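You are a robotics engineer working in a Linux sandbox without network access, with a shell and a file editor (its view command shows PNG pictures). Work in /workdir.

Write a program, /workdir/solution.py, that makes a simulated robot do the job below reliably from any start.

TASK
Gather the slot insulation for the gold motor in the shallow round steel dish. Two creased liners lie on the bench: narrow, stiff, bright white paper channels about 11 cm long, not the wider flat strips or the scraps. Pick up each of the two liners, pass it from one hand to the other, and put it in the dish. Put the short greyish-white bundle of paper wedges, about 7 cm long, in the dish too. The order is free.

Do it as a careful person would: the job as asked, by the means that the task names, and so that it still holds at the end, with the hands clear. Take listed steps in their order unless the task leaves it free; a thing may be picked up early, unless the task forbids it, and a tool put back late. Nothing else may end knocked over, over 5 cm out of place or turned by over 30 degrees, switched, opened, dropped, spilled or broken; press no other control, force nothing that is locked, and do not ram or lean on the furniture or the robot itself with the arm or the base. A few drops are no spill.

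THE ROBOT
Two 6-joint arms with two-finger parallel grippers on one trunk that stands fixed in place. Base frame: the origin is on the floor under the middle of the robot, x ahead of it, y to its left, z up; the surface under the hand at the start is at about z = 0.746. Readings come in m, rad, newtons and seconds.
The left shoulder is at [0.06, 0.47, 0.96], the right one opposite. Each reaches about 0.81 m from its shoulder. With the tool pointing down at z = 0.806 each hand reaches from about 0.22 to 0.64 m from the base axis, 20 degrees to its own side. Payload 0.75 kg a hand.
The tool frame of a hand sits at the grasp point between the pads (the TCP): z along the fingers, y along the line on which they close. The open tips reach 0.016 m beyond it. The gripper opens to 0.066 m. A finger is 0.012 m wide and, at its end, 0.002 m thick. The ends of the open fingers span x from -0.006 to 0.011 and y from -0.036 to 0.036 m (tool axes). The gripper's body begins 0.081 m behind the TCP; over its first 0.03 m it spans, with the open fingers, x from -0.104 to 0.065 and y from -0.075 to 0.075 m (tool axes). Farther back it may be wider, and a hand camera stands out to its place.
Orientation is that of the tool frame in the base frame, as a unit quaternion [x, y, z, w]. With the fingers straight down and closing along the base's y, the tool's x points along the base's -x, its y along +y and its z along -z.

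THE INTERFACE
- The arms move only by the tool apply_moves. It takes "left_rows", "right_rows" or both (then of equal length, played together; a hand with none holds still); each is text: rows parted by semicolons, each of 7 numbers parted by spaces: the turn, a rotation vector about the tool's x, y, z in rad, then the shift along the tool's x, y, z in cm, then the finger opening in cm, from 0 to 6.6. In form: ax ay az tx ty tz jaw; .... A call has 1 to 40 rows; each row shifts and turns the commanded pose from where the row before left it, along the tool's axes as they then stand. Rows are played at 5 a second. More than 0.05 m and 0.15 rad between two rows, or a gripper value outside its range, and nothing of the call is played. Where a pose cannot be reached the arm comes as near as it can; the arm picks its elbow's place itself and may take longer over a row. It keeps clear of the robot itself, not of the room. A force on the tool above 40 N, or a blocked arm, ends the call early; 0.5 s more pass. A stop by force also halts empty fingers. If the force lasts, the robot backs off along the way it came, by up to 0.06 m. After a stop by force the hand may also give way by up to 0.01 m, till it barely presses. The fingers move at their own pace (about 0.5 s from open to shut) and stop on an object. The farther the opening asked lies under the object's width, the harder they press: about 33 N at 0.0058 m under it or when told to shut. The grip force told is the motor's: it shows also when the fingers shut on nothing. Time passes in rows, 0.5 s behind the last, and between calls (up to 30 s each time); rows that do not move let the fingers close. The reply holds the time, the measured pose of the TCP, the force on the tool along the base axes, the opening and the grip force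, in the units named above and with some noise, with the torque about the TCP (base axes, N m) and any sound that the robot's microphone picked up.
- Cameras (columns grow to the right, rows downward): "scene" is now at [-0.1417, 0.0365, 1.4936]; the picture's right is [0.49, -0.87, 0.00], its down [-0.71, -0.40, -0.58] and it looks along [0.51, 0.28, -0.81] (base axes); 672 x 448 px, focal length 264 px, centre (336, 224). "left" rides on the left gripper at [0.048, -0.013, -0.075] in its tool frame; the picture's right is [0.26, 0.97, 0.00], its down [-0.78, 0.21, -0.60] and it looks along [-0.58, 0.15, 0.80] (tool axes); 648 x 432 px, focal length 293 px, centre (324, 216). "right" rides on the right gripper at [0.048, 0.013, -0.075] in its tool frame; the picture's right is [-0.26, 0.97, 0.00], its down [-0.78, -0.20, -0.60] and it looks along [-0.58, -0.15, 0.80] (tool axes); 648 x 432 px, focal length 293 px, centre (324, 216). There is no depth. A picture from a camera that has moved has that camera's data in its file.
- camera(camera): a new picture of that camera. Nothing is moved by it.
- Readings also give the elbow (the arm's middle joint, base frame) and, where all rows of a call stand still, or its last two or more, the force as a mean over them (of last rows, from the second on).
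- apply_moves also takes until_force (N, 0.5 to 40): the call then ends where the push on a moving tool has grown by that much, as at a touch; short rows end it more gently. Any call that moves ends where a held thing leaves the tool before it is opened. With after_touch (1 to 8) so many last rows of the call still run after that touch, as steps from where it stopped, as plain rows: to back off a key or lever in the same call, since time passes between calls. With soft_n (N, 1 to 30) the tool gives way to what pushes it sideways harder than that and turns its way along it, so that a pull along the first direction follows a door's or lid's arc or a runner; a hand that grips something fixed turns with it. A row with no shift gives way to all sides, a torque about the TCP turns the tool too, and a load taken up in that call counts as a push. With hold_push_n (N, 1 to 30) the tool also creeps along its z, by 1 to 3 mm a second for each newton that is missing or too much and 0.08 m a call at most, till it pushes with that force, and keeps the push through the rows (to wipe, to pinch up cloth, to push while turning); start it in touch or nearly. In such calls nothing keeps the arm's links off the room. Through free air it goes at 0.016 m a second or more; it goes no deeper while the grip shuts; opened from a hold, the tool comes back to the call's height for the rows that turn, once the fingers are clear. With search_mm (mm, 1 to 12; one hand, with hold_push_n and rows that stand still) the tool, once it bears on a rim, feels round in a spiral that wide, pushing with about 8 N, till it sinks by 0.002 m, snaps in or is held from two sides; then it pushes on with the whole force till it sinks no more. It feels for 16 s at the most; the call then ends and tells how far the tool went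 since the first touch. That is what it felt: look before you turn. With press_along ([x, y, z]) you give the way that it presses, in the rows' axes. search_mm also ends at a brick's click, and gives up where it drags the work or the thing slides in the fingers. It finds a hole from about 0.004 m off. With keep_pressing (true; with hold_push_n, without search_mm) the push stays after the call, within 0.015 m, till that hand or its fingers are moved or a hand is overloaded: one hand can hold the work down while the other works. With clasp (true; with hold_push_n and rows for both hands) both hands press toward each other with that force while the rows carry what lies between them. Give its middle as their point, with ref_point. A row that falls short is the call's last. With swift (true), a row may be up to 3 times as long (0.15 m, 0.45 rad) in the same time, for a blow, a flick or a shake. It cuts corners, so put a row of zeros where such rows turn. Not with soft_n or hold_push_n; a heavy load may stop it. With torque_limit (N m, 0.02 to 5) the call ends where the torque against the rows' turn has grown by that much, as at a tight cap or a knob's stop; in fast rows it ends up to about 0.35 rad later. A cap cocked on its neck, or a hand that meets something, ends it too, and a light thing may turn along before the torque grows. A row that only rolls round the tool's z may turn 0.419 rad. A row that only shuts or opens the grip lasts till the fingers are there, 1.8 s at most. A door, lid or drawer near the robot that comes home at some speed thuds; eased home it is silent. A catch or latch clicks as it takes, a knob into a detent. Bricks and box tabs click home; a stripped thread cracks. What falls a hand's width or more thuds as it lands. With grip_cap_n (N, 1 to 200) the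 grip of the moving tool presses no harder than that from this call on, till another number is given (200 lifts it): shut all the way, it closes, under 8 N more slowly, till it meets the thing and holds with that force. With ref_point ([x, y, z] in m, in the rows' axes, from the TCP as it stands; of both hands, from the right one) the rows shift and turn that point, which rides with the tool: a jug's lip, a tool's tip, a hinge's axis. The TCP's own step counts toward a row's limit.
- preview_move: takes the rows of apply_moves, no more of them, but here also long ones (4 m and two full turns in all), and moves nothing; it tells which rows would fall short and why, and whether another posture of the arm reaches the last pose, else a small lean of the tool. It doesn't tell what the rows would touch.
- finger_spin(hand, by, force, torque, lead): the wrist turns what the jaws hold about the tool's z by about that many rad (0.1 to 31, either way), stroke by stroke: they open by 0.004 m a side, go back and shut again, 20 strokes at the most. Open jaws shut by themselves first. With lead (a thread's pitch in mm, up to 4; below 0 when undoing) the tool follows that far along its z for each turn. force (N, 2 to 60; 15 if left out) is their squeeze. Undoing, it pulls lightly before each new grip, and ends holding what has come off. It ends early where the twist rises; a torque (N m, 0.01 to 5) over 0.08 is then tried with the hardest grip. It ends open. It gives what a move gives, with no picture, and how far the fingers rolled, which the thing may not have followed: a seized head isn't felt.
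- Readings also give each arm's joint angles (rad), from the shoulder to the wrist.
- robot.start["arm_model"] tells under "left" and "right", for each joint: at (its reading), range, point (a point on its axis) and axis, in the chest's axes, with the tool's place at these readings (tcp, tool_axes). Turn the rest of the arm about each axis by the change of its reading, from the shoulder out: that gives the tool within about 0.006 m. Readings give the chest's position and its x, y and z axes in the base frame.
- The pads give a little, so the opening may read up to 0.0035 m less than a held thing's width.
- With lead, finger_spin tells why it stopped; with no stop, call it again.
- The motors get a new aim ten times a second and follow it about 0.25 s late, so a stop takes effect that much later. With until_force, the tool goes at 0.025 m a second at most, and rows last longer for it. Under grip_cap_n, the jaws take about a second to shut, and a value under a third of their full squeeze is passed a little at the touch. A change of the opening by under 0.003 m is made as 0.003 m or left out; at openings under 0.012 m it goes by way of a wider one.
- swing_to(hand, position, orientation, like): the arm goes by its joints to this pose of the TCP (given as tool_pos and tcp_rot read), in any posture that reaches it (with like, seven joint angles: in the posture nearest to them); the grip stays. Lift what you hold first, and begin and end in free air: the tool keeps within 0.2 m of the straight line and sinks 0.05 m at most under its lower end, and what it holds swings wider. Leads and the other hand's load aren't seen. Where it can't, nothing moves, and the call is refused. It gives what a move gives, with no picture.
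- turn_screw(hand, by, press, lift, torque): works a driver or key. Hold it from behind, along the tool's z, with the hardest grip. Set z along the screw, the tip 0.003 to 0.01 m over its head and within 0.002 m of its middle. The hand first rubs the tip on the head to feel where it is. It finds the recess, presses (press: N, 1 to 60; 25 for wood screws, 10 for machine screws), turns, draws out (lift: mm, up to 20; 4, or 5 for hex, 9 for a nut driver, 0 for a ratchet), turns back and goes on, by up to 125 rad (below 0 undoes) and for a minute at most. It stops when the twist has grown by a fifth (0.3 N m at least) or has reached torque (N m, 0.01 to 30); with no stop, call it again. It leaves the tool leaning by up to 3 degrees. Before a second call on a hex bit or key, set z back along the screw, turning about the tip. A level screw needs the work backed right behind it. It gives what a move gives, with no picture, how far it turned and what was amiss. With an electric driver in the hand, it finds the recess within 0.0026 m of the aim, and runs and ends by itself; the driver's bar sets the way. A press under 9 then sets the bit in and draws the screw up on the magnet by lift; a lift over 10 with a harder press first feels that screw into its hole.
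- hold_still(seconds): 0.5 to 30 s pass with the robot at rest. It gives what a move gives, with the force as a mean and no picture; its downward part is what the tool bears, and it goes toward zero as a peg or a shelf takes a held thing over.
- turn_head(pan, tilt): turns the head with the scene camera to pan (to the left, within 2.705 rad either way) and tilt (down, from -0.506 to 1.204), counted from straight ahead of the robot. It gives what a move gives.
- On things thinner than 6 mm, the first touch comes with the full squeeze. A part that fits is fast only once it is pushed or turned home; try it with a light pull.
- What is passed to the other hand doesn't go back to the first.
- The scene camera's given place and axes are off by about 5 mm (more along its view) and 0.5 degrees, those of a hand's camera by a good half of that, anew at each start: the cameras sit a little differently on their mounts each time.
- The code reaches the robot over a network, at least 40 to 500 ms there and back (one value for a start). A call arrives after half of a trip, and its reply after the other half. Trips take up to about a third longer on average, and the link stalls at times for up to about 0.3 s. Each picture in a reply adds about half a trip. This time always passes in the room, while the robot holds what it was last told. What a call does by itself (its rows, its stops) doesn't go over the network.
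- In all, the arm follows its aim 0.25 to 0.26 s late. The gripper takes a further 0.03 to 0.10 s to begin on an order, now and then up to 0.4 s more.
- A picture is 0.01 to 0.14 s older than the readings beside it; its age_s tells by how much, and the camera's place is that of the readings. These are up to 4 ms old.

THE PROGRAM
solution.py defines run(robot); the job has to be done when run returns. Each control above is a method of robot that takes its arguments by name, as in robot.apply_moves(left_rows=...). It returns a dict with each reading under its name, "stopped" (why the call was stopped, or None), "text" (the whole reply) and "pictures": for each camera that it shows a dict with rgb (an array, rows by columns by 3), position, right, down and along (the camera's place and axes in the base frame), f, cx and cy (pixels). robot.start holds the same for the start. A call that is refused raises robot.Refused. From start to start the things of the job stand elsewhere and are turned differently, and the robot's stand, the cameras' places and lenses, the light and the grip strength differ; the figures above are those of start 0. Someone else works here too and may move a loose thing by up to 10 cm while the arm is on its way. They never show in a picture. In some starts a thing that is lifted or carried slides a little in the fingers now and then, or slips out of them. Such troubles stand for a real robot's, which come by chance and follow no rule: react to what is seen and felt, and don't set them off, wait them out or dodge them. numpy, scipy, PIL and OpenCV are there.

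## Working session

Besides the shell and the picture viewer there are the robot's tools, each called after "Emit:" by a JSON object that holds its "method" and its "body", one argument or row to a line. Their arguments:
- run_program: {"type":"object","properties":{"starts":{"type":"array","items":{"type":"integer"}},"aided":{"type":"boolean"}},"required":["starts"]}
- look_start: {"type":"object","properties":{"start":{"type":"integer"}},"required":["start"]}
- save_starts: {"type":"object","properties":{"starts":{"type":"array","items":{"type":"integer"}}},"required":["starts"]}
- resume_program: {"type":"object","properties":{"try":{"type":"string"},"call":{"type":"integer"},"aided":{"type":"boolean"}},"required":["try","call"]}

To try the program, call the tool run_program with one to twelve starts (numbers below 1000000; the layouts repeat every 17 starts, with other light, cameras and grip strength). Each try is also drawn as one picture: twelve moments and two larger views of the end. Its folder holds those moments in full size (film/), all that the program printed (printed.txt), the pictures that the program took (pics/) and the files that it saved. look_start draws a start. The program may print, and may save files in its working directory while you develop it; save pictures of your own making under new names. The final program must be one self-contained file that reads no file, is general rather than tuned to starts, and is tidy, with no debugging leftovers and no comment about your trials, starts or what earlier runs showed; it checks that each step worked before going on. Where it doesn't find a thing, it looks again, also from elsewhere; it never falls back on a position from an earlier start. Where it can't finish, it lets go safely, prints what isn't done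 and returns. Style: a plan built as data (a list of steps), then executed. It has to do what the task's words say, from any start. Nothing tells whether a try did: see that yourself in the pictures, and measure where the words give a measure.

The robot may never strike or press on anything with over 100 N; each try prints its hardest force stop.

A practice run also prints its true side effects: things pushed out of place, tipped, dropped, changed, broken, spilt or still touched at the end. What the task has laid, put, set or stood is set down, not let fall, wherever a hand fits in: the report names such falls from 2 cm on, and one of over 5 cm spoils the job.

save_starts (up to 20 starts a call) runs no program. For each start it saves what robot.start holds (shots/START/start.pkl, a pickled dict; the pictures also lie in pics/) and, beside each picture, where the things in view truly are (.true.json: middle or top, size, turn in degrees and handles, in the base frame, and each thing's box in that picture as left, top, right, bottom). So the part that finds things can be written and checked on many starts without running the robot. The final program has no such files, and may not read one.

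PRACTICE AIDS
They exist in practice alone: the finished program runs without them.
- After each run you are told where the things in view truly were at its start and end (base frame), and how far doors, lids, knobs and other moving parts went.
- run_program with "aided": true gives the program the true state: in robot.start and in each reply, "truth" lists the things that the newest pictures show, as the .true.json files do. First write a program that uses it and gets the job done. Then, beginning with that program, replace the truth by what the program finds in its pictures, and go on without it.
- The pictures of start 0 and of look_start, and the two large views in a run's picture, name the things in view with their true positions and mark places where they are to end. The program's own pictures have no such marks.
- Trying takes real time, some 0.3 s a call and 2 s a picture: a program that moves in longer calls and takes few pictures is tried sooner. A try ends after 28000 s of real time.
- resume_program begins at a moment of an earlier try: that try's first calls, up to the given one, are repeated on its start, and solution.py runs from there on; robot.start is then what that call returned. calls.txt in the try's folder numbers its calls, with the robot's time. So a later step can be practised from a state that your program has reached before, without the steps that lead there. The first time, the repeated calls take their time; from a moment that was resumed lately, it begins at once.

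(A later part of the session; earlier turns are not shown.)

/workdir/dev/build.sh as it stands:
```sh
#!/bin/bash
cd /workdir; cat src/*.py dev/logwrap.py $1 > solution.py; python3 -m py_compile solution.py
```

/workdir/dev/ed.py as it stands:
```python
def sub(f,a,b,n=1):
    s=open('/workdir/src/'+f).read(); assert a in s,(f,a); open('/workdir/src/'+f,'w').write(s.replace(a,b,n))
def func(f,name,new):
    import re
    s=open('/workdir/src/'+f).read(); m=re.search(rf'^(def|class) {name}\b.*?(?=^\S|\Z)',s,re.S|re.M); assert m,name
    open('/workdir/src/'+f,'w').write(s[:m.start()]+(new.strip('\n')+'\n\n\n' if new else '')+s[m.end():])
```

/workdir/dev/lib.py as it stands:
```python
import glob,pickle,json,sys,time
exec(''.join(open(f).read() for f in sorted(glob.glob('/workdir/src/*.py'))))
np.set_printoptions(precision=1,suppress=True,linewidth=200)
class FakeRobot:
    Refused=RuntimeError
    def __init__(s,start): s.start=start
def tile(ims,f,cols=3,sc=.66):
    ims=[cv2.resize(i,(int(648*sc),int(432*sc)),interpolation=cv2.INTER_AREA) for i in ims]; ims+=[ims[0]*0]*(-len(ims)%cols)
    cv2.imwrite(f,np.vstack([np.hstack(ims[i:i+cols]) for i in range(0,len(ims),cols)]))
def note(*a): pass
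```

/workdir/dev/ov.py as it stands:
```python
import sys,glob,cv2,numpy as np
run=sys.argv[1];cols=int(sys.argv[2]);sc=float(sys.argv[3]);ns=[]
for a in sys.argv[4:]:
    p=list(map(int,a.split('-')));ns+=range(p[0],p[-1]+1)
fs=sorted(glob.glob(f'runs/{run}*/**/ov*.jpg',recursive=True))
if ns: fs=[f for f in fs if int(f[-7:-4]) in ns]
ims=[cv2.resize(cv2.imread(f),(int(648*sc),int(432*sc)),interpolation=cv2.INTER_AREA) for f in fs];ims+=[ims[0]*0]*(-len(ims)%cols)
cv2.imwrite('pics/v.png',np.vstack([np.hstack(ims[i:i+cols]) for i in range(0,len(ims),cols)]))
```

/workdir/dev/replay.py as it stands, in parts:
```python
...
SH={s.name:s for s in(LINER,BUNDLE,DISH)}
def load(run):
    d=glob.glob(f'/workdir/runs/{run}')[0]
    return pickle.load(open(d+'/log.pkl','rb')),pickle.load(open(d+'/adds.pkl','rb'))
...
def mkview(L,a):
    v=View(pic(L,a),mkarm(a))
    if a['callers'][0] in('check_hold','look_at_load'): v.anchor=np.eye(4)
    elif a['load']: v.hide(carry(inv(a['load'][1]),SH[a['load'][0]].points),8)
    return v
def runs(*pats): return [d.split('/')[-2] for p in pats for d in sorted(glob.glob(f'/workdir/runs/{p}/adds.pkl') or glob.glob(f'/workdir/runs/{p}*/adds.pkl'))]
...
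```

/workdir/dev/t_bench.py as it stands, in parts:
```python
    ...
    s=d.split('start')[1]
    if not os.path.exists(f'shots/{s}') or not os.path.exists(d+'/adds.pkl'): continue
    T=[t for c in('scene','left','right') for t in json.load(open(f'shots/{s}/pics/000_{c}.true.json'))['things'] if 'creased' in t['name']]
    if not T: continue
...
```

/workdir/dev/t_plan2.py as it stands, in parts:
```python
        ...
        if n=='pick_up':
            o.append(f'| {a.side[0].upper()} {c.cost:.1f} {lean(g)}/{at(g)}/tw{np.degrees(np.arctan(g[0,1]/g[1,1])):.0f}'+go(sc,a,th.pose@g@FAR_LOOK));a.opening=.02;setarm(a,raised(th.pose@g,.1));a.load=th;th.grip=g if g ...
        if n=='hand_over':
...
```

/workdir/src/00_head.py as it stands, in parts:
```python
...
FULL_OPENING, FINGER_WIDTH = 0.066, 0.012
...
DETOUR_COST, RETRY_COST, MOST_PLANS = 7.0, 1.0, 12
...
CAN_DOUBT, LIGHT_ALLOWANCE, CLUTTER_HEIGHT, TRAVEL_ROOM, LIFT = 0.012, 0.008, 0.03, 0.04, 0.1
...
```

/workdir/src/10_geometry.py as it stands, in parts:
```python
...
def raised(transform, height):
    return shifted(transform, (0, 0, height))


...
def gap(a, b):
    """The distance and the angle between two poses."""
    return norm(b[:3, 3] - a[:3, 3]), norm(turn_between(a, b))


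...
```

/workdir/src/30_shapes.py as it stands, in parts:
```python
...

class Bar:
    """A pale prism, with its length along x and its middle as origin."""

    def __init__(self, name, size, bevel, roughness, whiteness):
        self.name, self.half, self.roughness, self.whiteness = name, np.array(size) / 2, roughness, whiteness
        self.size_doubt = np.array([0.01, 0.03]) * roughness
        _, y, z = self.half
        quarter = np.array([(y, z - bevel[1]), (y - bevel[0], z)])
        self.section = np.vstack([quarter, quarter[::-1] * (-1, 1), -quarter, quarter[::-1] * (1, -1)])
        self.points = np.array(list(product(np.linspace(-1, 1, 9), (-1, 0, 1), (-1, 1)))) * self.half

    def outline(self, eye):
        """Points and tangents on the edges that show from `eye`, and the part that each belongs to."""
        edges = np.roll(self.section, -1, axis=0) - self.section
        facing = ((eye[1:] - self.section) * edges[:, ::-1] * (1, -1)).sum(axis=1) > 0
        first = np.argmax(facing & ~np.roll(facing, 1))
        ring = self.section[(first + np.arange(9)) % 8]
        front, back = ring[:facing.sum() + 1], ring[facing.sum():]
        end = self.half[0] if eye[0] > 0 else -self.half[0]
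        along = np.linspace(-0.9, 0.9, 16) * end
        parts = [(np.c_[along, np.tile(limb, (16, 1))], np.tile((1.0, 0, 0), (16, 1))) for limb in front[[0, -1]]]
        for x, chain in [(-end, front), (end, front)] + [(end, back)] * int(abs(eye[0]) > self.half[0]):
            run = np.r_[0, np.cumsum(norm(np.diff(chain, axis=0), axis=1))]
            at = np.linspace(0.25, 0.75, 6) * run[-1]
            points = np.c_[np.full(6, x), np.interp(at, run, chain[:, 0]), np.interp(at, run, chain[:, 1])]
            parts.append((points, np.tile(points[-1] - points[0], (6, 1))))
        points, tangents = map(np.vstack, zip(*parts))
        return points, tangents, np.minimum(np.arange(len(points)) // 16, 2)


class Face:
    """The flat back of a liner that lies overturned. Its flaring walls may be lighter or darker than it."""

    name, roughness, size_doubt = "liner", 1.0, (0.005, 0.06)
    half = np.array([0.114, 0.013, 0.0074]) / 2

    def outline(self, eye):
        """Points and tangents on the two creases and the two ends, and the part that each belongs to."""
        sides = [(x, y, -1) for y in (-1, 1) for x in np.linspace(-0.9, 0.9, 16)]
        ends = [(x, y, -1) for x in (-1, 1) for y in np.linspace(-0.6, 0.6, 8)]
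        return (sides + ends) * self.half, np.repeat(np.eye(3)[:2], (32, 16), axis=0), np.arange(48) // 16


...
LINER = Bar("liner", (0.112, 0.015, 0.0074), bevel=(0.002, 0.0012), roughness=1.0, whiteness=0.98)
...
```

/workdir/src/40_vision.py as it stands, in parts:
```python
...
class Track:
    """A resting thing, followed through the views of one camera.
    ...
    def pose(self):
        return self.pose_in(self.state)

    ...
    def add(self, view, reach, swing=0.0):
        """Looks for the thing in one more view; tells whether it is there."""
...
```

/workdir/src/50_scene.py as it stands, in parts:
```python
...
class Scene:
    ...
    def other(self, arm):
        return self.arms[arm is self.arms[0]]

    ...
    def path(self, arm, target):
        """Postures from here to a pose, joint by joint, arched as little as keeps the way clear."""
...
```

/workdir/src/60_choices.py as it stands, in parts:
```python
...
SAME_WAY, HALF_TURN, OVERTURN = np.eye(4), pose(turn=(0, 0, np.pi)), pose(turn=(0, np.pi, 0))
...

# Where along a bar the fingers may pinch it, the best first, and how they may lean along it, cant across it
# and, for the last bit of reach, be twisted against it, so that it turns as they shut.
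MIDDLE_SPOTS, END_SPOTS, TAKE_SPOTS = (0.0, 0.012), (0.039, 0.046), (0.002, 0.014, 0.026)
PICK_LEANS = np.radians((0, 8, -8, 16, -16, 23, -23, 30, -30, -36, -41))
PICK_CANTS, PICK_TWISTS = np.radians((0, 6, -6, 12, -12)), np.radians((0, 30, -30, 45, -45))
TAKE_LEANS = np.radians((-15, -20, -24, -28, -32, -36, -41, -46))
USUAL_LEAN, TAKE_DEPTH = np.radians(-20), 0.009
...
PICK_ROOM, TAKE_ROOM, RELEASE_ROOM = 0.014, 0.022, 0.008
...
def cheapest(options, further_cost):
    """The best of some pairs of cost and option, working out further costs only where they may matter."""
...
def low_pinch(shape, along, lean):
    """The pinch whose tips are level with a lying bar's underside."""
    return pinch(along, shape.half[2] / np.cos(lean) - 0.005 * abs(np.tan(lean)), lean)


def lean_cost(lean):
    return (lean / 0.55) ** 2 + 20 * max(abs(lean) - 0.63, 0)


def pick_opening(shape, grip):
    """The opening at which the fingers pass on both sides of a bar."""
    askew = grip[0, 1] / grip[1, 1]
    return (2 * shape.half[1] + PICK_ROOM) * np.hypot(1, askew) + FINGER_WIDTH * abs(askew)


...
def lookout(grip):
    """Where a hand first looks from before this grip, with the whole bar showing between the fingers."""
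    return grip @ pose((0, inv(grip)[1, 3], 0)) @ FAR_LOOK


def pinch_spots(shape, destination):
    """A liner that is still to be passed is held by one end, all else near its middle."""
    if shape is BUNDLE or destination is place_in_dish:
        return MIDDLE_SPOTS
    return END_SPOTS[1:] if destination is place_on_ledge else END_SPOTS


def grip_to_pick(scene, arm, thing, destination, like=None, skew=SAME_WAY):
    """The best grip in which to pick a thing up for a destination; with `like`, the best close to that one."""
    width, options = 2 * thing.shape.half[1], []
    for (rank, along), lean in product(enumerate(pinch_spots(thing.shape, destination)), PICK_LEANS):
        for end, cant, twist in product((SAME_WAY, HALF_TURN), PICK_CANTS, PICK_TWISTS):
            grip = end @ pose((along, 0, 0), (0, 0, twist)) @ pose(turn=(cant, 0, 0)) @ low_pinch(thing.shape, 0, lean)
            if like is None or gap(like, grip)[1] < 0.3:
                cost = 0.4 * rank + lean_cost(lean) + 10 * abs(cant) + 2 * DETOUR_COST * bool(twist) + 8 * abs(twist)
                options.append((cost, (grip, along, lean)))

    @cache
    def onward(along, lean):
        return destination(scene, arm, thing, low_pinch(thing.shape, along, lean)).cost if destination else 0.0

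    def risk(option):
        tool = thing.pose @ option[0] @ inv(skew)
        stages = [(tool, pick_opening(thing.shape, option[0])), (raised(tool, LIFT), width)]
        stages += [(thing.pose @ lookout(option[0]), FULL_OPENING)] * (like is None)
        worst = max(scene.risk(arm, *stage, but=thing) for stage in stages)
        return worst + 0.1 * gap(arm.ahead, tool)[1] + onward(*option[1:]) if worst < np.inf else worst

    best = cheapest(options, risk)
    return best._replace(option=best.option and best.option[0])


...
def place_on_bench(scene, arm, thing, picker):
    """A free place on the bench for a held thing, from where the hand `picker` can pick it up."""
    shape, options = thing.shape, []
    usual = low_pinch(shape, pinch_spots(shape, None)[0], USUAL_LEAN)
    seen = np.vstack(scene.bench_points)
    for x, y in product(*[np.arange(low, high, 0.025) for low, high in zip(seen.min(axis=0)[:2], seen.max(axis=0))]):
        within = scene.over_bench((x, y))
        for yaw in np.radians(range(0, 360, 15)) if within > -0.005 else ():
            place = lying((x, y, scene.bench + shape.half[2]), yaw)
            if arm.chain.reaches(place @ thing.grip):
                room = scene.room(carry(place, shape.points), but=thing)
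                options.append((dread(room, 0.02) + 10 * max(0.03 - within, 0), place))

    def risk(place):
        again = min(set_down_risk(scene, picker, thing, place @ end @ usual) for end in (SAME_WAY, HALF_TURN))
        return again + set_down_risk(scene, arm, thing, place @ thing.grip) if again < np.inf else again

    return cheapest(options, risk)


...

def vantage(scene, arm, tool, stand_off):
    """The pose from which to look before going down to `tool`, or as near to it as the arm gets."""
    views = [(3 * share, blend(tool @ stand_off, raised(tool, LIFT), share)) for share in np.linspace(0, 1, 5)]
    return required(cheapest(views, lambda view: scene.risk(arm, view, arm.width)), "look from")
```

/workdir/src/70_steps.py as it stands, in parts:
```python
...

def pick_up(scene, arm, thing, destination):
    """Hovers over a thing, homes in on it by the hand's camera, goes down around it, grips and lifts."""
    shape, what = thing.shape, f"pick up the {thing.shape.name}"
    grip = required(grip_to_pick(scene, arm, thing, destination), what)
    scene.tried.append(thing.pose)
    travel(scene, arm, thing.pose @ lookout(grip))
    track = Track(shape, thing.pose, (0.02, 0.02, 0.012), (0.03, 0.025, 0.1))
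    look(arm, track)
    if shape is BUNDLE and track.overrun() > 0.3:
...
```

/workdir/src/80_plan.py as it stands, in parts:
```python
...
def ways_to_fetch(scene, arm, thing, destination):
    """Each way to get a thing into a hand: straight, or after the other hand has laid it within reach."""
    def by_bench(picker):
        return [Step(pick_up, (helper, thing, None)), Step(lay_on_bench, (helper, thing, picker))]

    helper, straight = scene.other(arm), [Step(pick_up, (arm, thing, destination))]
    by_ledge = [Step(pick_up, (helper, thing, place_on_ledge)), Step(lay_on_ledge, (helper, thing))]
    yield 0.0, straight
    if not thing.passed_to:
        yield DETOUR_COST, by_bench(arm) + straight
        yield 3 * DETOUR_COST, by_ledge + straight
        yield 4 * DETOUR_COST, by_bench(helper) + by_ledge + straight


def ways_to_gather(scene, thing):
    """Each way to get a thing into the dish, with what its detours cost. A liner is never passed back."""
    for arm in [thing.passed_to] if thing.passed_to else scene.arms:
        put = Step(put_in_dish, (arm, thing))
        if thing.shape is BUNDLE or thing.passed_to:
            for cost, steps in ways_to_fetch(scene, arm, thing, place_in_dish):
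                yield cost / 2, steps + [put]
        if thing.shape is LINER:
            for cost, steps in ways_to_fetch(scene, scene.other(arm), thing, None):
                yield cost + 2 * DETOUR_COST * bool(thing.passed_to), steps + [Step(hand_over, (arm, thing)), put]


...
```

View /workdir/pics/v.png

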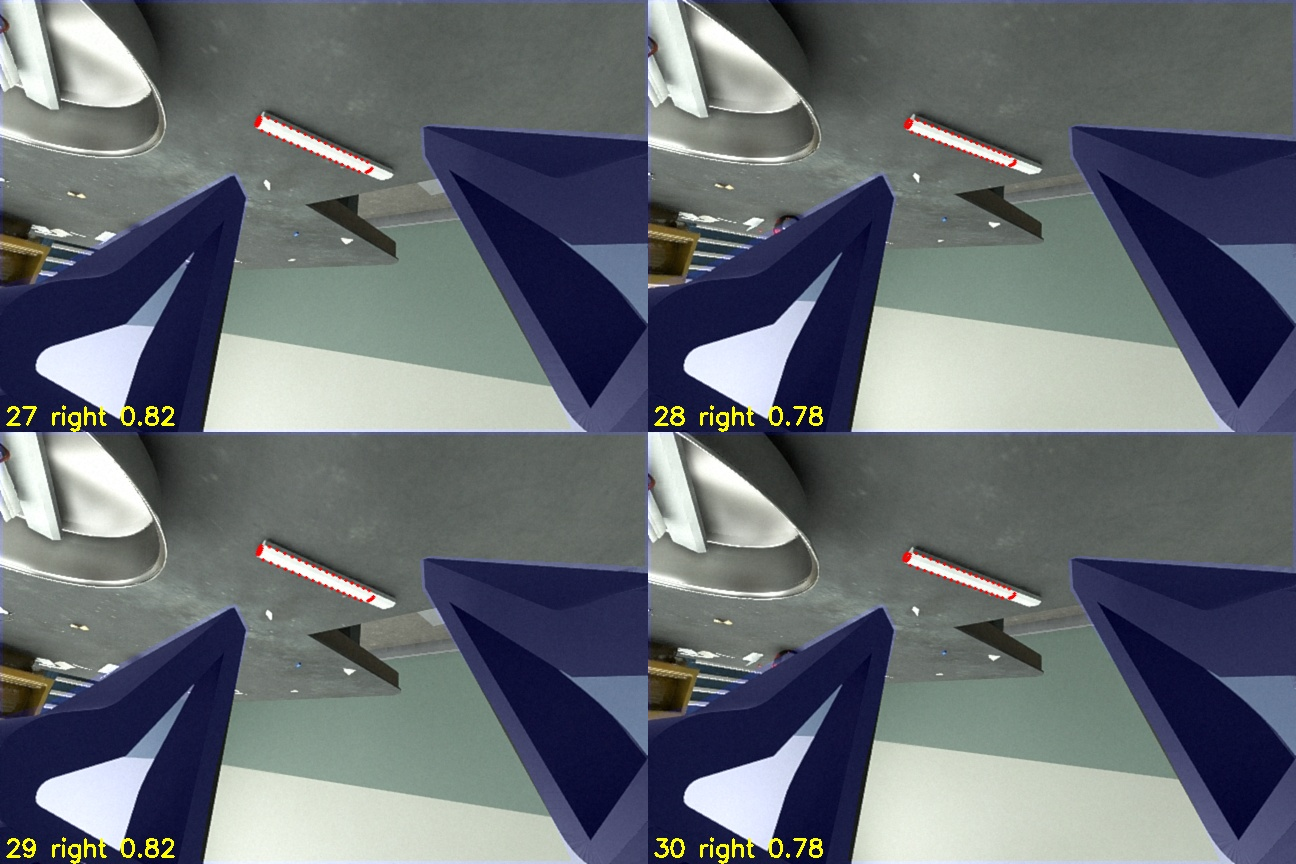

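```bash
cd /workdir; cat dev/replay.py; cat dev/rerun.py | head -40
```

```text
from lib import *
import types
_w=open('/workdir/dev/logwrap.py').read()
exec(_w[_w.index('def overlay'):_w.index('_vinit =')])
SH={s.name:s for s in(LINER,BUNDLE,DISH)}
def load(run):
    d=glob.glob(f'/workdir/runs/{run}')[0]
    return pickle.load(open(d+'/log.pkl','rb')),pickle.load(open(d+'/adds.pkl','rb'))
def pic(L,a): return L[a['call']][2]['pictures'][a['side']]
def mkarm(a): return types.SimpleNamespace(**{k:a[k] for k in('mount','mount_error','mount_support','width','side')})
def mkview(L,a):
    v=View(pic(L,a),mkarm(a))
    if a['callers'][0] in('check_hold','look_at_load'): v.anchor=np.eye(4)
    elif a['load']: v.hide(carry(inv(a['load'][1]),SH[a['load'][0]].points),8)
    return v
def runs(*pats): return [d.split('/')[-2] for p in pats for d in sorted(glob.glob(f'/workdir/runs/{p}/adds.pkl') or glob.glob(f'/workdir/runs/{p}*/adds.pkl'))]
def fmt(*a): return ' '.join(str(round(float(x),2) if isinstance(x,(float,np.floating)) else x) for x in a)
from lib import *
class Halt(BaseException): pass
class Replayed:
    Refused=type('Refused',(Exception,),{})
    def __init__(s,run,until=10**9):
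        s.L=pickle.load(open(glob.glob(f'/workdir/runs/{run}')[0]+'/log.pkl','rb'));s.start=s.L[0][2];s.i=0;s.until=min(until,len(s.L)-1)
    def __getattr__(s,name):
        def call(**k):
            if s.i>=s.until: raise Halt
            s.i+=1;n,kk,r=s.L[s.i]
            if n!=name: print('diverged at',s.i,n,name);raise Halt
            if isinstance(r,str): raise s.Refused(r)
            return r
        return call
_S=Scene.__init__
def _si(s,*a):
    global SC;SC=s;_S(s,*a)
Scene.__init__=_si
def upto(run_,until):
    try: run(Replayed(run_,until))
    except Halt: pass
    return SC
```

```bash
cd /workdir; cat > dev/t_rims.py <<'E'
from replay import *
import inspect,os
src=open('/workdir/src/30_shapes.py').read()
src=src[src.index('class Bar'):src.index('class Face')]
ns=dict(globals());exec(src.replace('for limb in front[[0, -1]]','for limb in self.section[[4, 7]]'),ns)
old,new=Bar.outline,ns['Bar'].outline
print(LINER.section*1e3)
R={}
for run in runs(*sys.argv[1:]):
    L,A=load(run);s=run.split('start')[1]
    if not os.path.exists(f'shots/{s}'): continue
    T=[t for c in('scene','left','right') for t in json.load(open(f'shots/{s}/pics/000_{c}.true.json'))['things'] if 'creased' in t['name']]
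    b=T[0]['centre'][2]-.004
    for n in sorted({a['track'] for a in A if 'pick_up' in a['callers']}):
        aa=[a for a in A if a['track']==n];o=[];sh=SH[aa[0]['shape']]
        if aa[0]['guess'][2,3]>.8: continue
        for k,f in enumerate((old,new)):
            Bar.outline=f;d=aa[0]['doubt'];t=Track(sh,aa[0]['guess'],d[:3],d[3:6]);sup=[];P=[]
            for a in aa: t.add(mkview(L,a),*a['args'][0]);sup.append(t.support);P.append(t.pose[:3,3])
            r=(min(sup),np.mean(sup),(t.pose[2,3]-sh.half[2]-b)*1e3,norm(P[0]-P[-1])*1e3,t.state[10]*100,*t.state[:2]*1e3);R.setdefault((sh.name,k),[]).append(r)
            o.append(' '.join(f'{x:6.2f}' if i<2 else f'{x:5.1f}' for i,x in enumerate(r)))
        print(run[9:].rjust(6),sh.name[:5],' | '.join(o),flush=True)
np.set_printoptions(precision=2)
for k,v in R.items(): print(k,np.median(v,axis=0)[:5],np.std(v,axis=0)[:5])
E
python3 dev/t_rims.py 028 > /tmp/a.txt & python3 dev/t_rims.py 027 018 > /tmp/b.txt; wait; cat /tmp/a.txt; grep -v "^ \[" /tmp/b.txt | tail -n 60
```

```text
[[ 7.5  2.5]
 [ 5.5  3.7]
 [-5.5  3.7]
 [-7.5  2.5]
 [-7.5 -2.5]
 [-5.5 -3.7]
 [ 5.5 -3.7]
 [ 7.5 -2.5]]
 10009 liner   0.94   0.96   0.1   2.6  -0.1 -15.7   8.2 |   0.94   0.95   0.2   2.5   0.7 -16.0   8.2
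 10009 wedge   0.78   0.81  -3.3  15.7  -0.3 -25.6   9.7 |   0.78   0.83  -4.0  14.9   2.4 -25.1   9.2
 10009 liner   0.82   0.82 -19.3   0.0  -4.3  44.9 -14.4 |   0.94   0.94  -4.5   0.0  -0.5   0.8 -13.0
 10009 liner   0.78   0.78 -17.5   0.0  -4.8  57.7  -7.5 |   0.94   0.94   0.9   0.0  -0.5  -0.4  -8.8
 10009 liner   0.82   0.82 -20.0   0.0  -4.4  45.3 -14.6 |   0.96   0.96  -4.8   0.0  -0.5   0.8 -13.6
 10009 liner   0.78   0.78 -17.2   0.0  -4.6  56.2  -7.8 |   0.96   0.96   1.3   0.0  -0.3  -1.6  -8.3
   204 liner   0.96   0.97  -0.4   4.4   0.7   5.9  -6.3 |   0.96   0.97  -0.3   4.3   0.8   5.9  -6.4
   204 liner   0.94   0.96  -0.1   5.9  -1.0   4.4 -12.5 |   0.94   0.96  -0.0   5.8   0.8   4.6 -12.7
   204 wedge   0.95   0.97  -2.6   6.0   1.6  -0.2  -8.9 |   0.95   0.97  -2.6   6.0   1.6  -0.2  -8.9
   204 wedge   0.82   0.84   0.2   9.3   3.7  -2.5  -7.1 |   0.81   0.83   0.4   9.6   3.6  -2.8  -7.0
   209 liner   0.96   0.97   0.7   5.6  -1.2  -7.0   6.9 |   0.96   0.98   1.4   5.2   0.0  -6.9   6.4
   209 liner   0.95   0.95   3.1   4.9   1.0  -9.5   5.3 |   0.94   0.94   2.6   2.8   2.5  -9.0   5.6
   209 wedge   0.92   0.97  -1.2   4.6   0.9 -16.8  10.5 |   0.91   0.97  -1.1   4.4   1.5 -16.6  10.4
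   209 wedge   0.79   0.83   0.1   8.7   1.0   2.8  -8.2 |   0.79   0.83   0.1   8.7   1.2   2.8  -8.2
   211 liner   0.96   0.97  -0.2   1.5  -1.1  -6.1  -6.9 |   0.95   0.97   0.1   1.2   0.1  -6.4  -7.1
   211 liner   0.91   0.94   1.3   3.7   0.1  -7.7  -6.6 |   0.92   0.94   1.3   3.7   0.2  -7.8  -6.6
   211 wedge   0.70   0.78  -5.6   3.7   7.3  -1.0  -9.1 |   0.79   0.84  -3.4  11.2   5.5  -9.4  -8.0
   211 wedge   0.70   0.76  -2.9   2.4   0.6  -3.0  -4.9 |   0.74   0.79  -2.8   2.6   1.0  -2.9  -5.0
   213 liner   0.90   0.95  -0.5   1.2  -0.5  -0.0  10.4 |   0.88   0.95  -0.1   1.1   0.4   0.0  10.7
   213 liner   0.93   0.96   1.4   7.6  -3.0   5.4  13.7 |   0.92   0.96   1.6   6.0  -0.2   5.1  13.6
   213 wedge   0.71   0.79  -5.3  13.1   9.3   3.9  12.9 |   0.69   0.75  -1.1   4.9   4.6   3.5  14.5
   215 liner   0.97   0.98  -3.3   3.1   1.4  -0.0  18.1 |   0.95   0.97  -3.3   1.4   2.2  -0.0  18.2
   215 liner   0.93   0.97  -0.1   6.5  -0.6   1.0  16.7 |   0.93   0.97  -0.1   5.2   1.2   0.8  16.7
   215 wedge   0.63   0.74  -2.1   8.0  -2.1 -23.3   8.6 |   0.78   0.81  -2.4  10.5   1.3  -9.0   6.1
('liner', 0) [ 0.93  0.96 -0.17  3.05 -1.02] [0.06 0.07 8.38 2.54 2.09]
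('liner', 1) [0.94 0.96 0.15 2.54 0.16] [0.02 0.01 2.14 2.2  0.91]
('wedge bundle', 0) [ 0.78  0.81 -2.63  8.05  0.98] [0.1  0.08 1.96 4.1  3.49]
('wedge bundle', 1) [ 0.79  0.83 -2.45  8.69  1.64] [0.08 0.07 1.45 3.69 1.56]
[[ 7.5  2.5]
 10009 liner   0.96   0.97  -0.7   1.1   0.7 -16.8   7.1 |   0.96   0.97  -0.5   0.8   1.3 -17.1   7.2
 10009 wedge   0.76   0.81  -4.8  15.0   1.3 -24.9   7.7 |   0.80   0.84  -6.2  12.8   5.4 -23.1   6.2
 10009 liner   0.86   0.86 -17.0   0.0  -3.3  39.4   2.4 |   0.97   0.97  -4.2   0.0  -0.0  -1.8  -3.8
 10009 liner   0.86   0.86 -16.4   0.0  -3.2  40.0   3.0 |   0.97   0.97  -3.9   0.0  -0.0  -1.9  -3.6
 10009 liner   0.86   0.86 -15.4   0.0  -3.5  37.8   0.7 |   0.97   0.97  -4.5   0.0  -0.1  -1.3  -3.8
 10009 liner   0.86   0.86 -16.3   0.0  -3.3  40.0   2.8 |   0.96   0.96  -3.5   0.0   0.0  -2.1  -3.3
   214 liner   0.95   0.96   2.2   2.9   0.1  -0.4   0.4 |   0.94   0.96   2.4   4.2   2.0  -0.7   0.5
   214 liner   0.95   0.97   0.4   4.1   0.4   0.8  10.2 |   0.95   0.96   0.7   4.2   0.8   0.6  10.4
   214 liner   0.92   0.93   2.2   1.2   1.3   6.2  -4.2 |   0.93   0.93   2.3   3.3   2.2   6.3  -4.0
   214 wedge   0.68   0.75   1.7   7.9   0.9   0.6  20.6 |   0.67   0.74   0.2   3.3   3.7   6.1  20.3
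   223 liner   0.93   0.96   0.0   2.9  -0.8 -15.3  -2.3 |   0.92   0.96  -0.3   1.9   1.1 -15.2  -2.3
   223 liner   0.92   0.94  -0.5   4.9   0.2 -21.2  -3.7 |   0.92   0.94  -0.2   3.8   1.1 -21.5  -3.5
   223 wedge   0.73   0.80  -2.2  10.9   3.1  -8.5 -10.7 |   0.75   0.81  -1.9   6.9   5.7  -8.1 -10.6
   258 liner   0.90   0.95  -0.3   0.9  -0.2  -1.1   2.5 |   0.90   0.95  -0.1   1.0  -0.2  -1.2   2.6
   258 liner   0.96   0.97   0.8   6.3  -6.0  -3.1   4.9 |   0.95   0.97   1.3   3.6  -0.2  -3.8   4.3
   258 wedge   0.74   0.78  -5.5  12.5  10.7   2.4   2.6 |   0.72   0.78  -5.0  13.0   9.7   1.8   4.3
   272 liner   0.93   0.97   0.9   5.5  -0.7   1.4  16.0 |   0.91   0.95   0.8   3.5   0.5   1.3  15.9
   272 liner   0.90   0.96   0.5   6.1   0.1   5.8   4.6 |   0.88   0.96   0.8   4.5   0.6   5.9   4.3
   272 wedge   0.74   0.83  -1.2   8.2   9.3   2.0   1.5 |   0.77   0.84  -0.7   7.1   8.5   1.2   0.5
   296 liner   0.92   0.95  -1.3   1.9  -0.6 -10.1  -7.6 |   0.90   0.94  -0.6   2.6   1.7  -9.7  -8.0
   296 liner   0.96   0.97   0.4   5.2  -1.2 -12.1  -7.3 |   0.97   0.97   0.7   5.4   0.4 -12.3  -7.0
   296 wedge   0.79   0.84  -1.7  11.3   6.0 -20.2 -11.1 |   0.79   0.84  -1.7  11.3   6.0 -20.2 -11.1
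    24 liner   0.96   0.97   0.7   2.4   0.4   3.0  -3.0 |   0.96   0.97   1.2   2.9   1.5   2.7  -3.3
    24 liner   0.89   0.96   0.6   9.8  -0.7   1.2  -9.0 |   0.89   0.95   0.9   8.6   0.8   1.3  -8.7
    24 liner   0.97   0.97   1.6   1.6   0.3   2.5   4.8 |   0.97   0.97   1.9   2.3   1.5   2.3   4.6
    24 wedge   0.92   0.96  -2.5   2.1   0.7  -5.6  -0.3 |   0.91   0.96  -2.4   2.1   2.1  -5.7  -0.6
    24 wedge   0.81   0.83  -5.1   6.4   4.5   0.4  -2.2 |   0.80   0.83  -4.6   6.8   4.7  -0.1  -1.8
    26 liner   0.92   0.96   0.7   5.1  -0.5   9.2  -3.5 |   0.92   0.96   0.5   5.2   0.9   9.2  -3.5
    26 liner   0.98   0.99  -0.3   2.3   0.3   5.4  -3.5 |   0.98   0.99  -0.4   2.3   0.3   5.3  -3.5
    26 wedge   0.67   0.77  -2.1   2.4   4.1   7.5  -4.3 |   0.66   0.76  -2.8   3.0   5.0   7.2  -4.5
    34 liner   0.92   0.95   0.1   5.1  -0.5  -3.9  -0.5 |   0.93   0.95   0.3   4.5   1.0  -3.9  -0.3
    34 liner   0.86   0.90   4.3   8.3   0.5  -5.9  -0.7 |   0.87   0.91   5.1   7.8   0.4  -6.2   0.5
    34 wedge   0.68   0.77  -3.5   7.7   5.4  -1.8   8.6 |   0.70   0.78  -3.8   6.0   6.5  -1.1   8.9
    39 liner   0.95   0.96   3.3   5.6  -1.9   1.7  10.9 |   0.95   0.97   3.6   6.8  -0.1   1.5  10.5
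    39 liner   0.97   0.97   2.3   3.9  -1.1  10.2   0.9 |   0.97   0.97   2.1   4.6   0.8  10.2   0.9
    39 wedge   0.69   0.76   1.0   5.7   1.8   7.2   4.2 |   0.73   0.78   1.3   8.8   1.8   4.9   6.7
    52 liner   0.93   0.94  -2.3   2.9  -1.3  -9.5  -4.2 |   0.92   0.93  -1.5   3.3  -0.3 -10.9  -4.1
    52 liner   0.94   0.95  -0.1   6.1   0.5 -13.7  -7.1 |   0.94   0.95   0.4   6.3   0.9 -13.7  -6.8
    52 liner   0.97   0.97  -0.6   3.8  -1.5   5.1   2.8 |   0.96   0.97  -0.3   2.8  -0.5   4.8   2.5
    52 wedge   0.75   0.78  -6.7   6.5   7.8 -14.1  -4.7 |   0.77   0.80  -5.2   9.6   7.6 -18.4  -3.7
    52 wedge   0.78   0.81  -4.6   8.7  -0.8  -8.8  -9.0 |   0.74   0.80  -4.2   9.1  -0.7  -8.9  -8.8
    64 liner   0.95   0.97   3.4   5.1  -0.9   4.0   0.1 |   0.94   0.96   3.3   5.5   1.0   4.0   0.2
    64 liner   0.93   0.96   1.6   5.5  -1.7   4.3   1.3 |   0.95   0.96   2.1   5.4  -0.5   4.0   1.4
    64 wedge   0.76   0.80   1.4  10.2   0.1   8.6  -6.0 |   0.68   0.79   1.8   3.6  -0.3  -2.2  -7.0
    65 liner   0.88   0.91   0.1   3.8  -0.8  -9.5  -5.6 |   0.88   0.91  -0.2   4.5  -0.5  -9.7  -4.9
    65 liner   0.93   0.96   0.7   7.4  -1.4  -9.4  -5.0 |   0.93   0.96   1.1   6.2  -0.4  -9.6  -4.8
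    65 wedge   0.79   0.82  -3.7  10.4   3.5 -13.6   2.1 |   0.75   0.83  -1.1   5.5   1.3 -18.0   7.7
    85 liner   0.86   0.91  -1.2   3.5   1.4  -1.3  -3.1 |   0.87   0.91  -1.4   3.3   2.0  -1.2  -2.3
    85 liner   0.90   0.95  -1.7   4.4   1.1  -3.5 -11.1 |   0.92   0.96  -1.6   5.9   2.3  -3.4 -11.1
    85 wedge   0.72   0.79  -6.0   8.5   3.2  -0.1 -11.9 |   0.75   0.82  -1.9  10.8   0.9  -2.3  -9.4
('liner', 0) [ 0.93  0.96  0.25  3.86 -0.64] [0.04 0.04 5.62 2.42 1.56]
('liner', 1) [0.94 0.96 0.45 3.68 0.69] [0.03 0.02 2.12 2.2  0.81]
('wedge bundle', 0) [ 0.75  0.8  -3.01  8.35  3.34] [0.06 0.05 2.55 3.29 3.23]
('wedge bundle', 1) [ 0.75  0.8  -2.17  7.    4.88] [0.06 0.05 2.28 3.36 3.05]
```

```bash
cd /workdir; python3 - <<'E'
import sys; sys.path.insert(0,'dev')
from ed import *
sub('30_shapes.py','''        """Points and tangents on the edges that show from `eye`, and the part that each belongs to."""
''','''        """Points and tangents on the two upper rims and on what `eye` sees of the ends, and the part of each."""
''')
sub('30_shapes.py','''        parts = [(np.c_[along, np.tile(limb, (16, 1))], np.tile((1.0, 0, 0), (16, 1))) for limb in front[[0, -1]]]
''','''        parts = [(np.c_[along, np.tile(rim, (16, 1))], np.tile((1.0, 0, 0), (16, 1))) for rim in self.section[[4, 7]]]
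''')
E
dev/build.sh
```

```text
(no output)
```

Emit:
{"method": "run_program", "body": {
  "starts": [10009,3001]
}}

```text
start 10009: the program ran to its end; ended at 463 s after 267 calls; force stops 0; side effects: none; picture: runs/029_start10009/film.png
truly, at the start (base frame, m): creased slot liner middle [0.756, -0.537, 0.764], turned 164.0 degrees; steel parts dish middle [0.694, -0.705, 0.781], turned 124.0 degrees; creased slot liner middle [0.574, -0.617, 0.764], turned 141.0 degrees; short wedge bundle middle [0.549, -0.805, 0.767], turned 51.0 degrees
truly, at the end (base frame, m): creased slot liner middle [0.797, -0.536, 0.764], turned 148.0 degrees; steel parts dish middle [0.694, -0.705, 0.781], turned 124.0 degrees; creased slot liner middle [0.7, -0.696, 0.777], turned 70.0 degrees; short wedge bundle middle [0.69, -0.706, 0.784], turned 70.0 degrees
Setback in pick_up: the right hand missed the liner
Setback in pick_up: the right hand missed the liner
Setback in pick_up: the right hand missed the liner
Setback in pick_up: the right hand missed the liner
Setback in pick_up: the right hand missed the liner
Not done: a liner is not in the dish; a liner was not passed over.

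start 3001: the program ran to its end; ended at 370 s after 204 calls; force stops 0; side effects: none; picture: runs/029_start3001/film.png
truly, at the start (base frame, m): creased slot liner middle [0.43, 0.805, 0.762], turned -71.0 degrees; steel parts dish middle [0.585, 0.661, 0.779], turned 61.0 degrees; creased slot liner middle [0.495, 0.511, 0.762], turned 105.0 degrees; short wedge bundle middle [0.686, 0.549, 0.765], turned 134.0 degrees
truly, at the end (base frame, m): creased slot liner middle [0.584, 0.674, 0.775], turned -83.0 degrees; steel parts dish middle [0.585, 0.661, 0.779], turned 61.0 degrees; creased slot liner middle [0.587, 0.648, 0.775], turned 98.0 degrees; short wedge bundle middle [0.579, 0.648, 0.787], turned 114.0 degrees
Both liners and the wedge bundle are in the dish.
```

```bash
cd /workdir; python3 dev/health.py 029_start3001; awk '$1>=140' runs/029_start10009/notes.txt | grep -v travel | head -50 | cut -c1-170; python3 dev/ov.py 029_start10009 3 .66 27-38
```

```text
029_start3001 pL0 EL0 pR0 hL0 dL0 pL1 EL1 pR1 hL1 dL1 pL2 dL2 | 162 placed [ 4. -2. -4.]
140 #27 liner ok 0.95 d [  0.2 -13.1  -7.2] r [ 0.2  0.5 -3.4] skew [ 1.6  0.3 -0.6] sz [-0.  -0.3] play [-0.  0. -0.]
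142 #28 liner ok 0.95 d [ -0.1 -11.   -4.2] r [ 0.2  0.3 -2.6] skew [ 1.3 -0.9 -0.9] sz [ 0.  -0.2] play [0.1 0.  0. ]
145 #29 liner ok 0.94 d [  0.2 -11.8  -4. ] r [ 0.4  0.2 -2.1] skew [ 1.7 -0.9 -0.6] sz [ 0.  -0.2] play [-0.1  0.3 -0.1]
149 lower [1.4 0.4 0.5] lag 0.0 Fz 5.2 4.9
150 #30 liner ok 0.9 d [  0.4 -11.8  -3.9] r [ 0.6  0.2 -1.9] skew [ 1.7 -1.  -0.6] sz [ 0.1 -0.1] play [ 0.1  0.1 -0. ]
150 touch [ 0.7  1.2 -0.3] grip [ -36.8  -31.4 -132.7]
151 closed right 0.0 5.2
151 SETBACK the right hand missed the liner
151 266s withdraw
159 282s survey
161 survey 0 dish [ 703.2 -699.   768.9] can [ 591.2 -955.   758.5] [ 761.7 -526.5]
161 plan 0 57.26
161 282s pick_up right 0
163 #31 liner ok 0.95 d [-2.7 -7.6 -0.6] r [ 0.3  0.1 -1.2] skew [ 0.8 -0.5 -0.4] sz [ 0.1 -0.4] play [-0.  0.  0.]
165 #32 liner ok 0.97 d [ -1.2 -10.1  -1.8] r [ 0.8  0.  -0.5] skew [ 1.6 -0.   0.4] sz [ 0.1 -0.4] play [-0.2  0.1 -0.1]
168 #33 liner ok 0.95 d [ -0.9 -10.9  -2.2] r [ 1.1 -0.1 -0.2] skew [1.9 0.2 0.6] sz [ 0.2 -0.5] play [-0.3  0.2 -0.2]
173 lower [-0.7  1.  -0.1] lag 0.0 Fz 6.4 5.2
174 #34 liner ok 0.92 d [ -0.8 -10.9  -2.4] r [ 1.3 -0.2 -0.2] skew [1.9 0.2 0.6] sz [ 0.2 -0.5] play [-0.1  0.1 -0.1]
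174 touch [ 0.8 -1.2  0.1] grip [ -36.8  -31.4 -132.7]
175 closed right 0.0 5.9
175 SETBACK the right hand missed the liner
175 308s withdraw
183 323s survey
185 survey 0 dish [ 697.5 -694.4  771.4] can [ 593.5 -958.4  758.5] [ 769.8 -524. ]
185 plan 0 58.08
185 324s pick_up right 0
187 #35 liner ok 0.95 d [-2.  -8.1 -1.5] r [ 0.4  0.1 -1.4] skew [ 1.  -0.8 -0.4] sz [ 0.  -0.4] play [-0.  0. -0.]
189 #36 liner ok 0.97 d [ -1.2 -10.1  -2.6] r [ 0.9  0.  -0.9] skew [ 1.5 -0.4  0.2] sz [ 0.1 -0.5] play [-0.2  0.1 -0.1]
192 #37 liner ok 0.92 d [ -0.8 -11.1  -3.1] r [ 1.1  0.  -0.5] skew [ 1.8 -0.1  0.7] sz [ 0.2 -0.7] play [-0.3  0.3 -0.2]
197 lower [-0.3  0.6  0.6] lag 0.0 Fz 4.7 4.8
198 #38 liner ok 0.89 d [ -0.8 -11.1  -2.9] r [ 1.2  0.  -0.5] skew [ 1.8 -0.2  0.7] sz [ 0.2 -0.7] play [ 0.1  0.1 -0. ]
198 touch [ 0.4 -0.5 -0.4] grip [ -36.8  -31.4 -132.7]
199 closed right 0.0 0.9
199 SETBACK the right hand missed the liner
199 350s withdraw
207 364s survey
209 survey 0 dish [ 703.7 -699.7  768.3] can [ 591.7 -963.7  757.9] [ 774.7 -526.8]
209 plan 0 58.88
209 365s pick_up right 0
211 #39 liner ok 0.95 d [-3.3 -7.2 -0.9] r [ 0.5 -0.  -0.8] skew [ 0.8 -1.2 -0.3] sz [ 0.1 -0.4] play [-0.  0.  0.]
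213 #40 liner ok 0.97 d [ -1.7 -10.4  -2.6] r [ 0.8 -0.  -0.2] skew [ 1.7 -0.5  0.5] sz [ 0.1 -0.4] play [-0.2  0.2 -0.1]
216 #41 liner ok 0.92 d [ -1.3 -10.   -2.2] r [ 0.8  0.  -0.4] skew [ 1.7 -0.8  0.3] sz [ 0.2 -0.4] play [ 0.3  0.  -0. ]
222 lower [0.7 0.8 0.4] lag 0.0 Fz 5.5 5.5
223 #42 liner ok 0.9 d [-1.2 -9.9 -2.2] r [ 0.7  0.1 -0.5] skew [ 1.7 -0.9  0.3] sz [ 0.2 -0.5] play [ 0.1 -0.   0. ]
223 touch [ 0.9  0.3 -0.4] grip [ -42.8  -33.6 -131.5]
224 closed right 0.0 0.1
224 SETBACK the right hand missed the liner
224 392s withdraw
232 407s survey
234 survey 0 dish [ 704.1 -700.   768.2] can [ 592.1 -964.   758. ] None
```

View /workdir/pics/v.png

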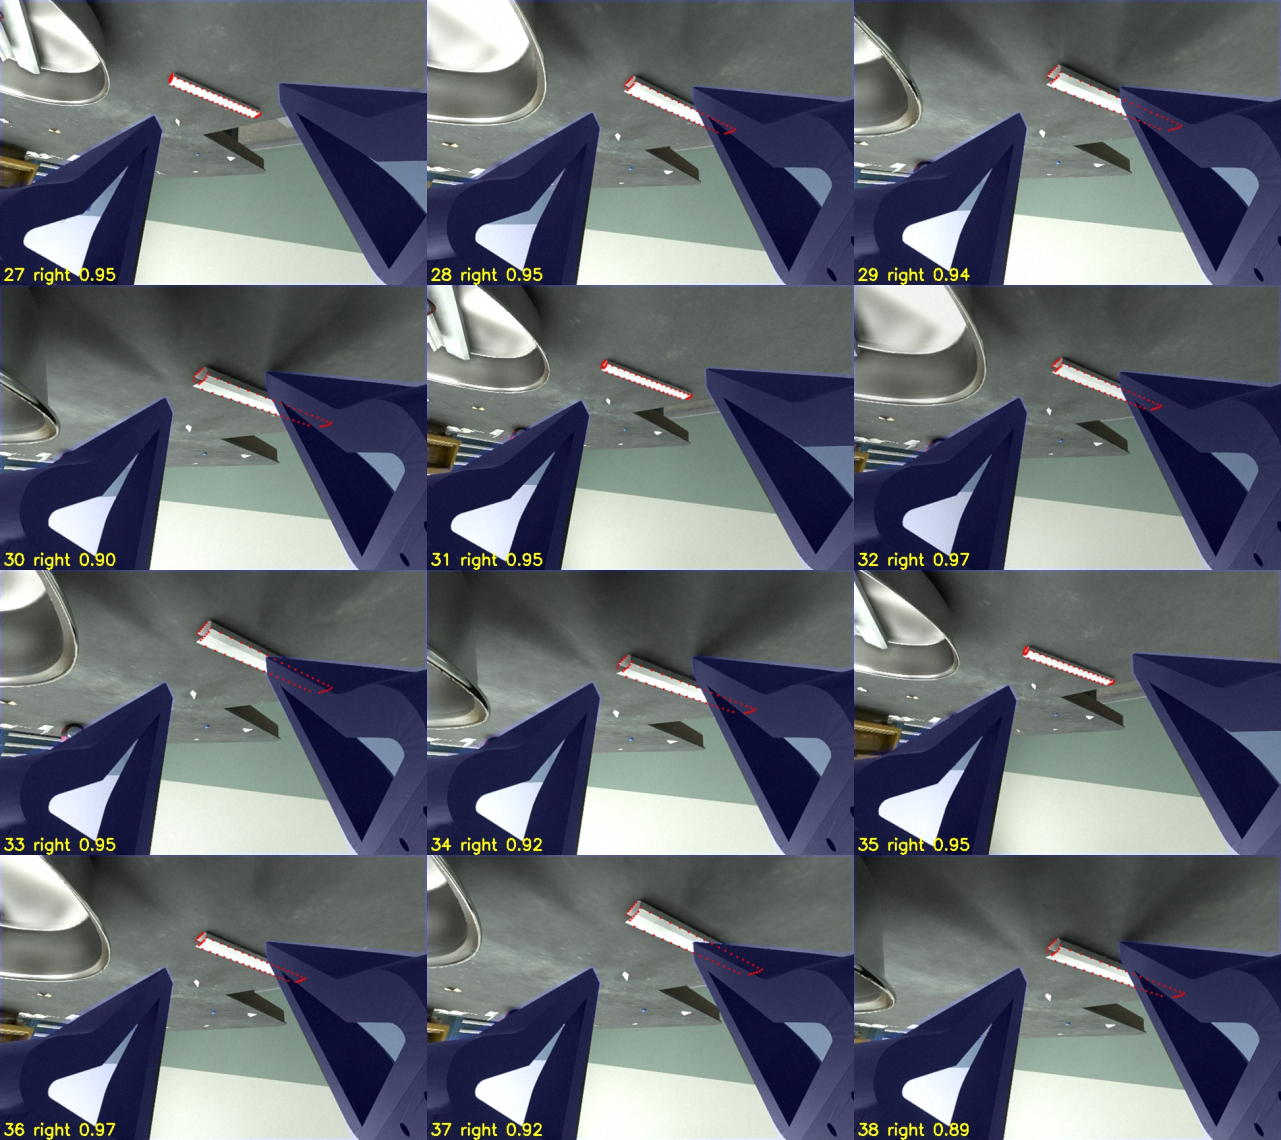

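```bash
cd /workdir; python3 - <<'E'
import sys; sys.path.insert(0,'dev')
from ed import *
f='60_choices.py'
func(f,'pinch_spots','')
func(f,'grip_to_pick','')
sub(f,'''# Where along a bar the fingers may pinch it, the best first, and how they may lean along it, cant across it
# and, for the last bit of reach, be twisted against it, so that it turns as they shut.
''','''# Where along a bar the fingers may pinch it, the best first, and how they may lean along it or cant across it.
# For the last bit of reach they may be twisted against its middle, so that it turns as they shut.
''')
sub(f,'np.radians((0, 30, -30, 45, -45))','np.radians((30, -30, 45, -45, 55, -55))')
sub(f,'usual = low_pinch(shape, pinch_spots(shape, None)[0], USUAL_LEAN)','usual = low_pinch(shape, END_SPOTS[0] * (shape is LINER), USUAL_LEAN)')
sub(f,'def vantage(','''class Purpose(NamedTuple):
    """What a thing is picked up for: where it may be pinched then, and what chooses the place it must get to."""
    spots: tuple
    destination: Callable = None


FOR_PASSING, FOR_BENCH = Purpose(END_SPOTS), Purpose(MIDDLE_SPOTS + END_SPOTS)
FOR_DISH, FOR_LEDGE = Purpose(MIDDLE_SPOTS, place_in_dish), Purpose(END_SPOTS[1:], place_on_ledge)


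def grip_to_pick(scene, arm, thing, purpose, like=None, skew=SAME_WAY):
    """The best grip in which to pick a thing up for a purpose; with `like`, the best close to that one."""
    shape, options = thing.shape, []
    spots = [along for along in purpose.spots if along < shape.half[0]]
    cants = [(10 * abs(cant), (cant, 0, 0)) for cant in PICK_CANTS]
    twists = [(2 * DETOUR_COST + 8 * abs(twist), (0, 0, twist)) for twist in PICK_TWISTS]
    for (rank, along), lean, end in product(enumerate(spots), PICK_LEANS, (SAME_WAY, HALF_TURN)):
        for cost, turn in cants + twists * (along in MIDDLE_SPOTS):
            grip = end @ pose((along, 0, 0), turn) @ low_pinch(shape, 0, lean)
            if like is None or gap(like, grip)[1] < 0.3:
                options.append((cost + 0.4 * rank + lean_cost(lean), (grip, along, lean)))

    @cache
    def onward(along, lean):
        return purpose.destination(scene, arm, thing, low_pinch(shape, along, lean)).cost if purpose.destination else 0

    def risk(option):
        tool = thing.pose @ option[0] @ inv(skew)
        stages = [(tool, pick_opening(shape, option[0])), (raised(tool, LIFT), 2 * shape.half[1])]
        stages += [(thing.pose @ lookout(option[0]), FULL_OPENING)] * (like is None)
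        worst = max(scene.risk(arm, *stage, but=thing) for stage in stages)
        return worst + 0.1 * gap(arm.ahead, tool)[1] + onward(*option[1:]) if worst < np.inf else worst

    best = cheapest(options, risk)
    return best._replace(option=best.option and best.option[0])


def vantage(''')
sub(f,'''    return (2 * shape.half[1] + PICK_ROOM) * np.hypot(1, askew) + FINGER_WIDTH * abs(askew)''','''    return min((2 * shape.half[1] + PICK_ROOM) * np.hypot(1, askew) + FINGER_WIDTH * abs(askew), FULL_OPENING)''')
sub('70_steps.py','def pick_up(scene, arm, thing, destination):','def pick_up(scene, arm, thing, purpose):')
sub('70_steps.py','thing, destination','thing, purpose',9)
f='80_plan.py'
sub(f,'thing, destination','thing, purpose',9)
sub(f,'(helper, thing, None)','(helper, thing, FOR_BENCH)')
sub(f,'(helper, thing, place_on_ledge)','(helper, thing, FOR_LEDGE)')
sub(f,'arm, thing, place_in_dish):','arm, thing, FOR_DISH):')
sub(f,'scene.other(arm), thing, None):','scene.other(arm), thing, FOR_PASSING):')
E
grep -n "destination" src/*.py; sed -i 's/th.pose@g@FAR_LOOK/th.pose@lookout(g)/' dev/t_plan2.py; for o in 0 .01 .025; do OUT=$o python3 dev/t_plan2.py 10009; done
```

```text
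src/60_choices.py:169:    destination: Callable = None
src/60_choices.py:190:        return purpose.destination(scene, arm, thing, low_pinch(shape, along, lean)).cost if purpose.destination else 0
10009 10s | R 1.4 0/46/tw0 LEDGE 0.8 | L 1.6 0/46/tw0 meet 4.1 -36/3 put 2.1 z-4 | R 28.1 -36/12/tw-55 BENCH 0.8 | R 1.3 0/46/tw0 LEDGE 0.8 | L 1.6 0/46/tw0 meet 4.1 -36/3 put 2.3 z-4 | R 3.4 -36/3/tw0 put 1.6 z-14 
10009 9s | R 1.5 0/46/tw0 LEDGE 0.8 | L 1.6 0/46/tw0 meet 4.1 -36/3 put 2.5 z-4 | R 30.4 -41/12/tw-55 BENCH 0.9 | R 1.2 0/46/tw0 LEDGE 0.8 | L 1.6 0/46/tw0 meet 4.1 -36/3 put 2.6 z-4 | R 3.8 -36/3/tw0 put 2.0 z-14 
10009 6s | R 1.7 0/46/tw0 LEDGE 0.8 | L 1.6 0/46/tw0 meet 4.0 -41/4 put 3.3 z-4 | R 4.6 -36/9/tw0 put 2.4 z-14 UNFINISHED
```

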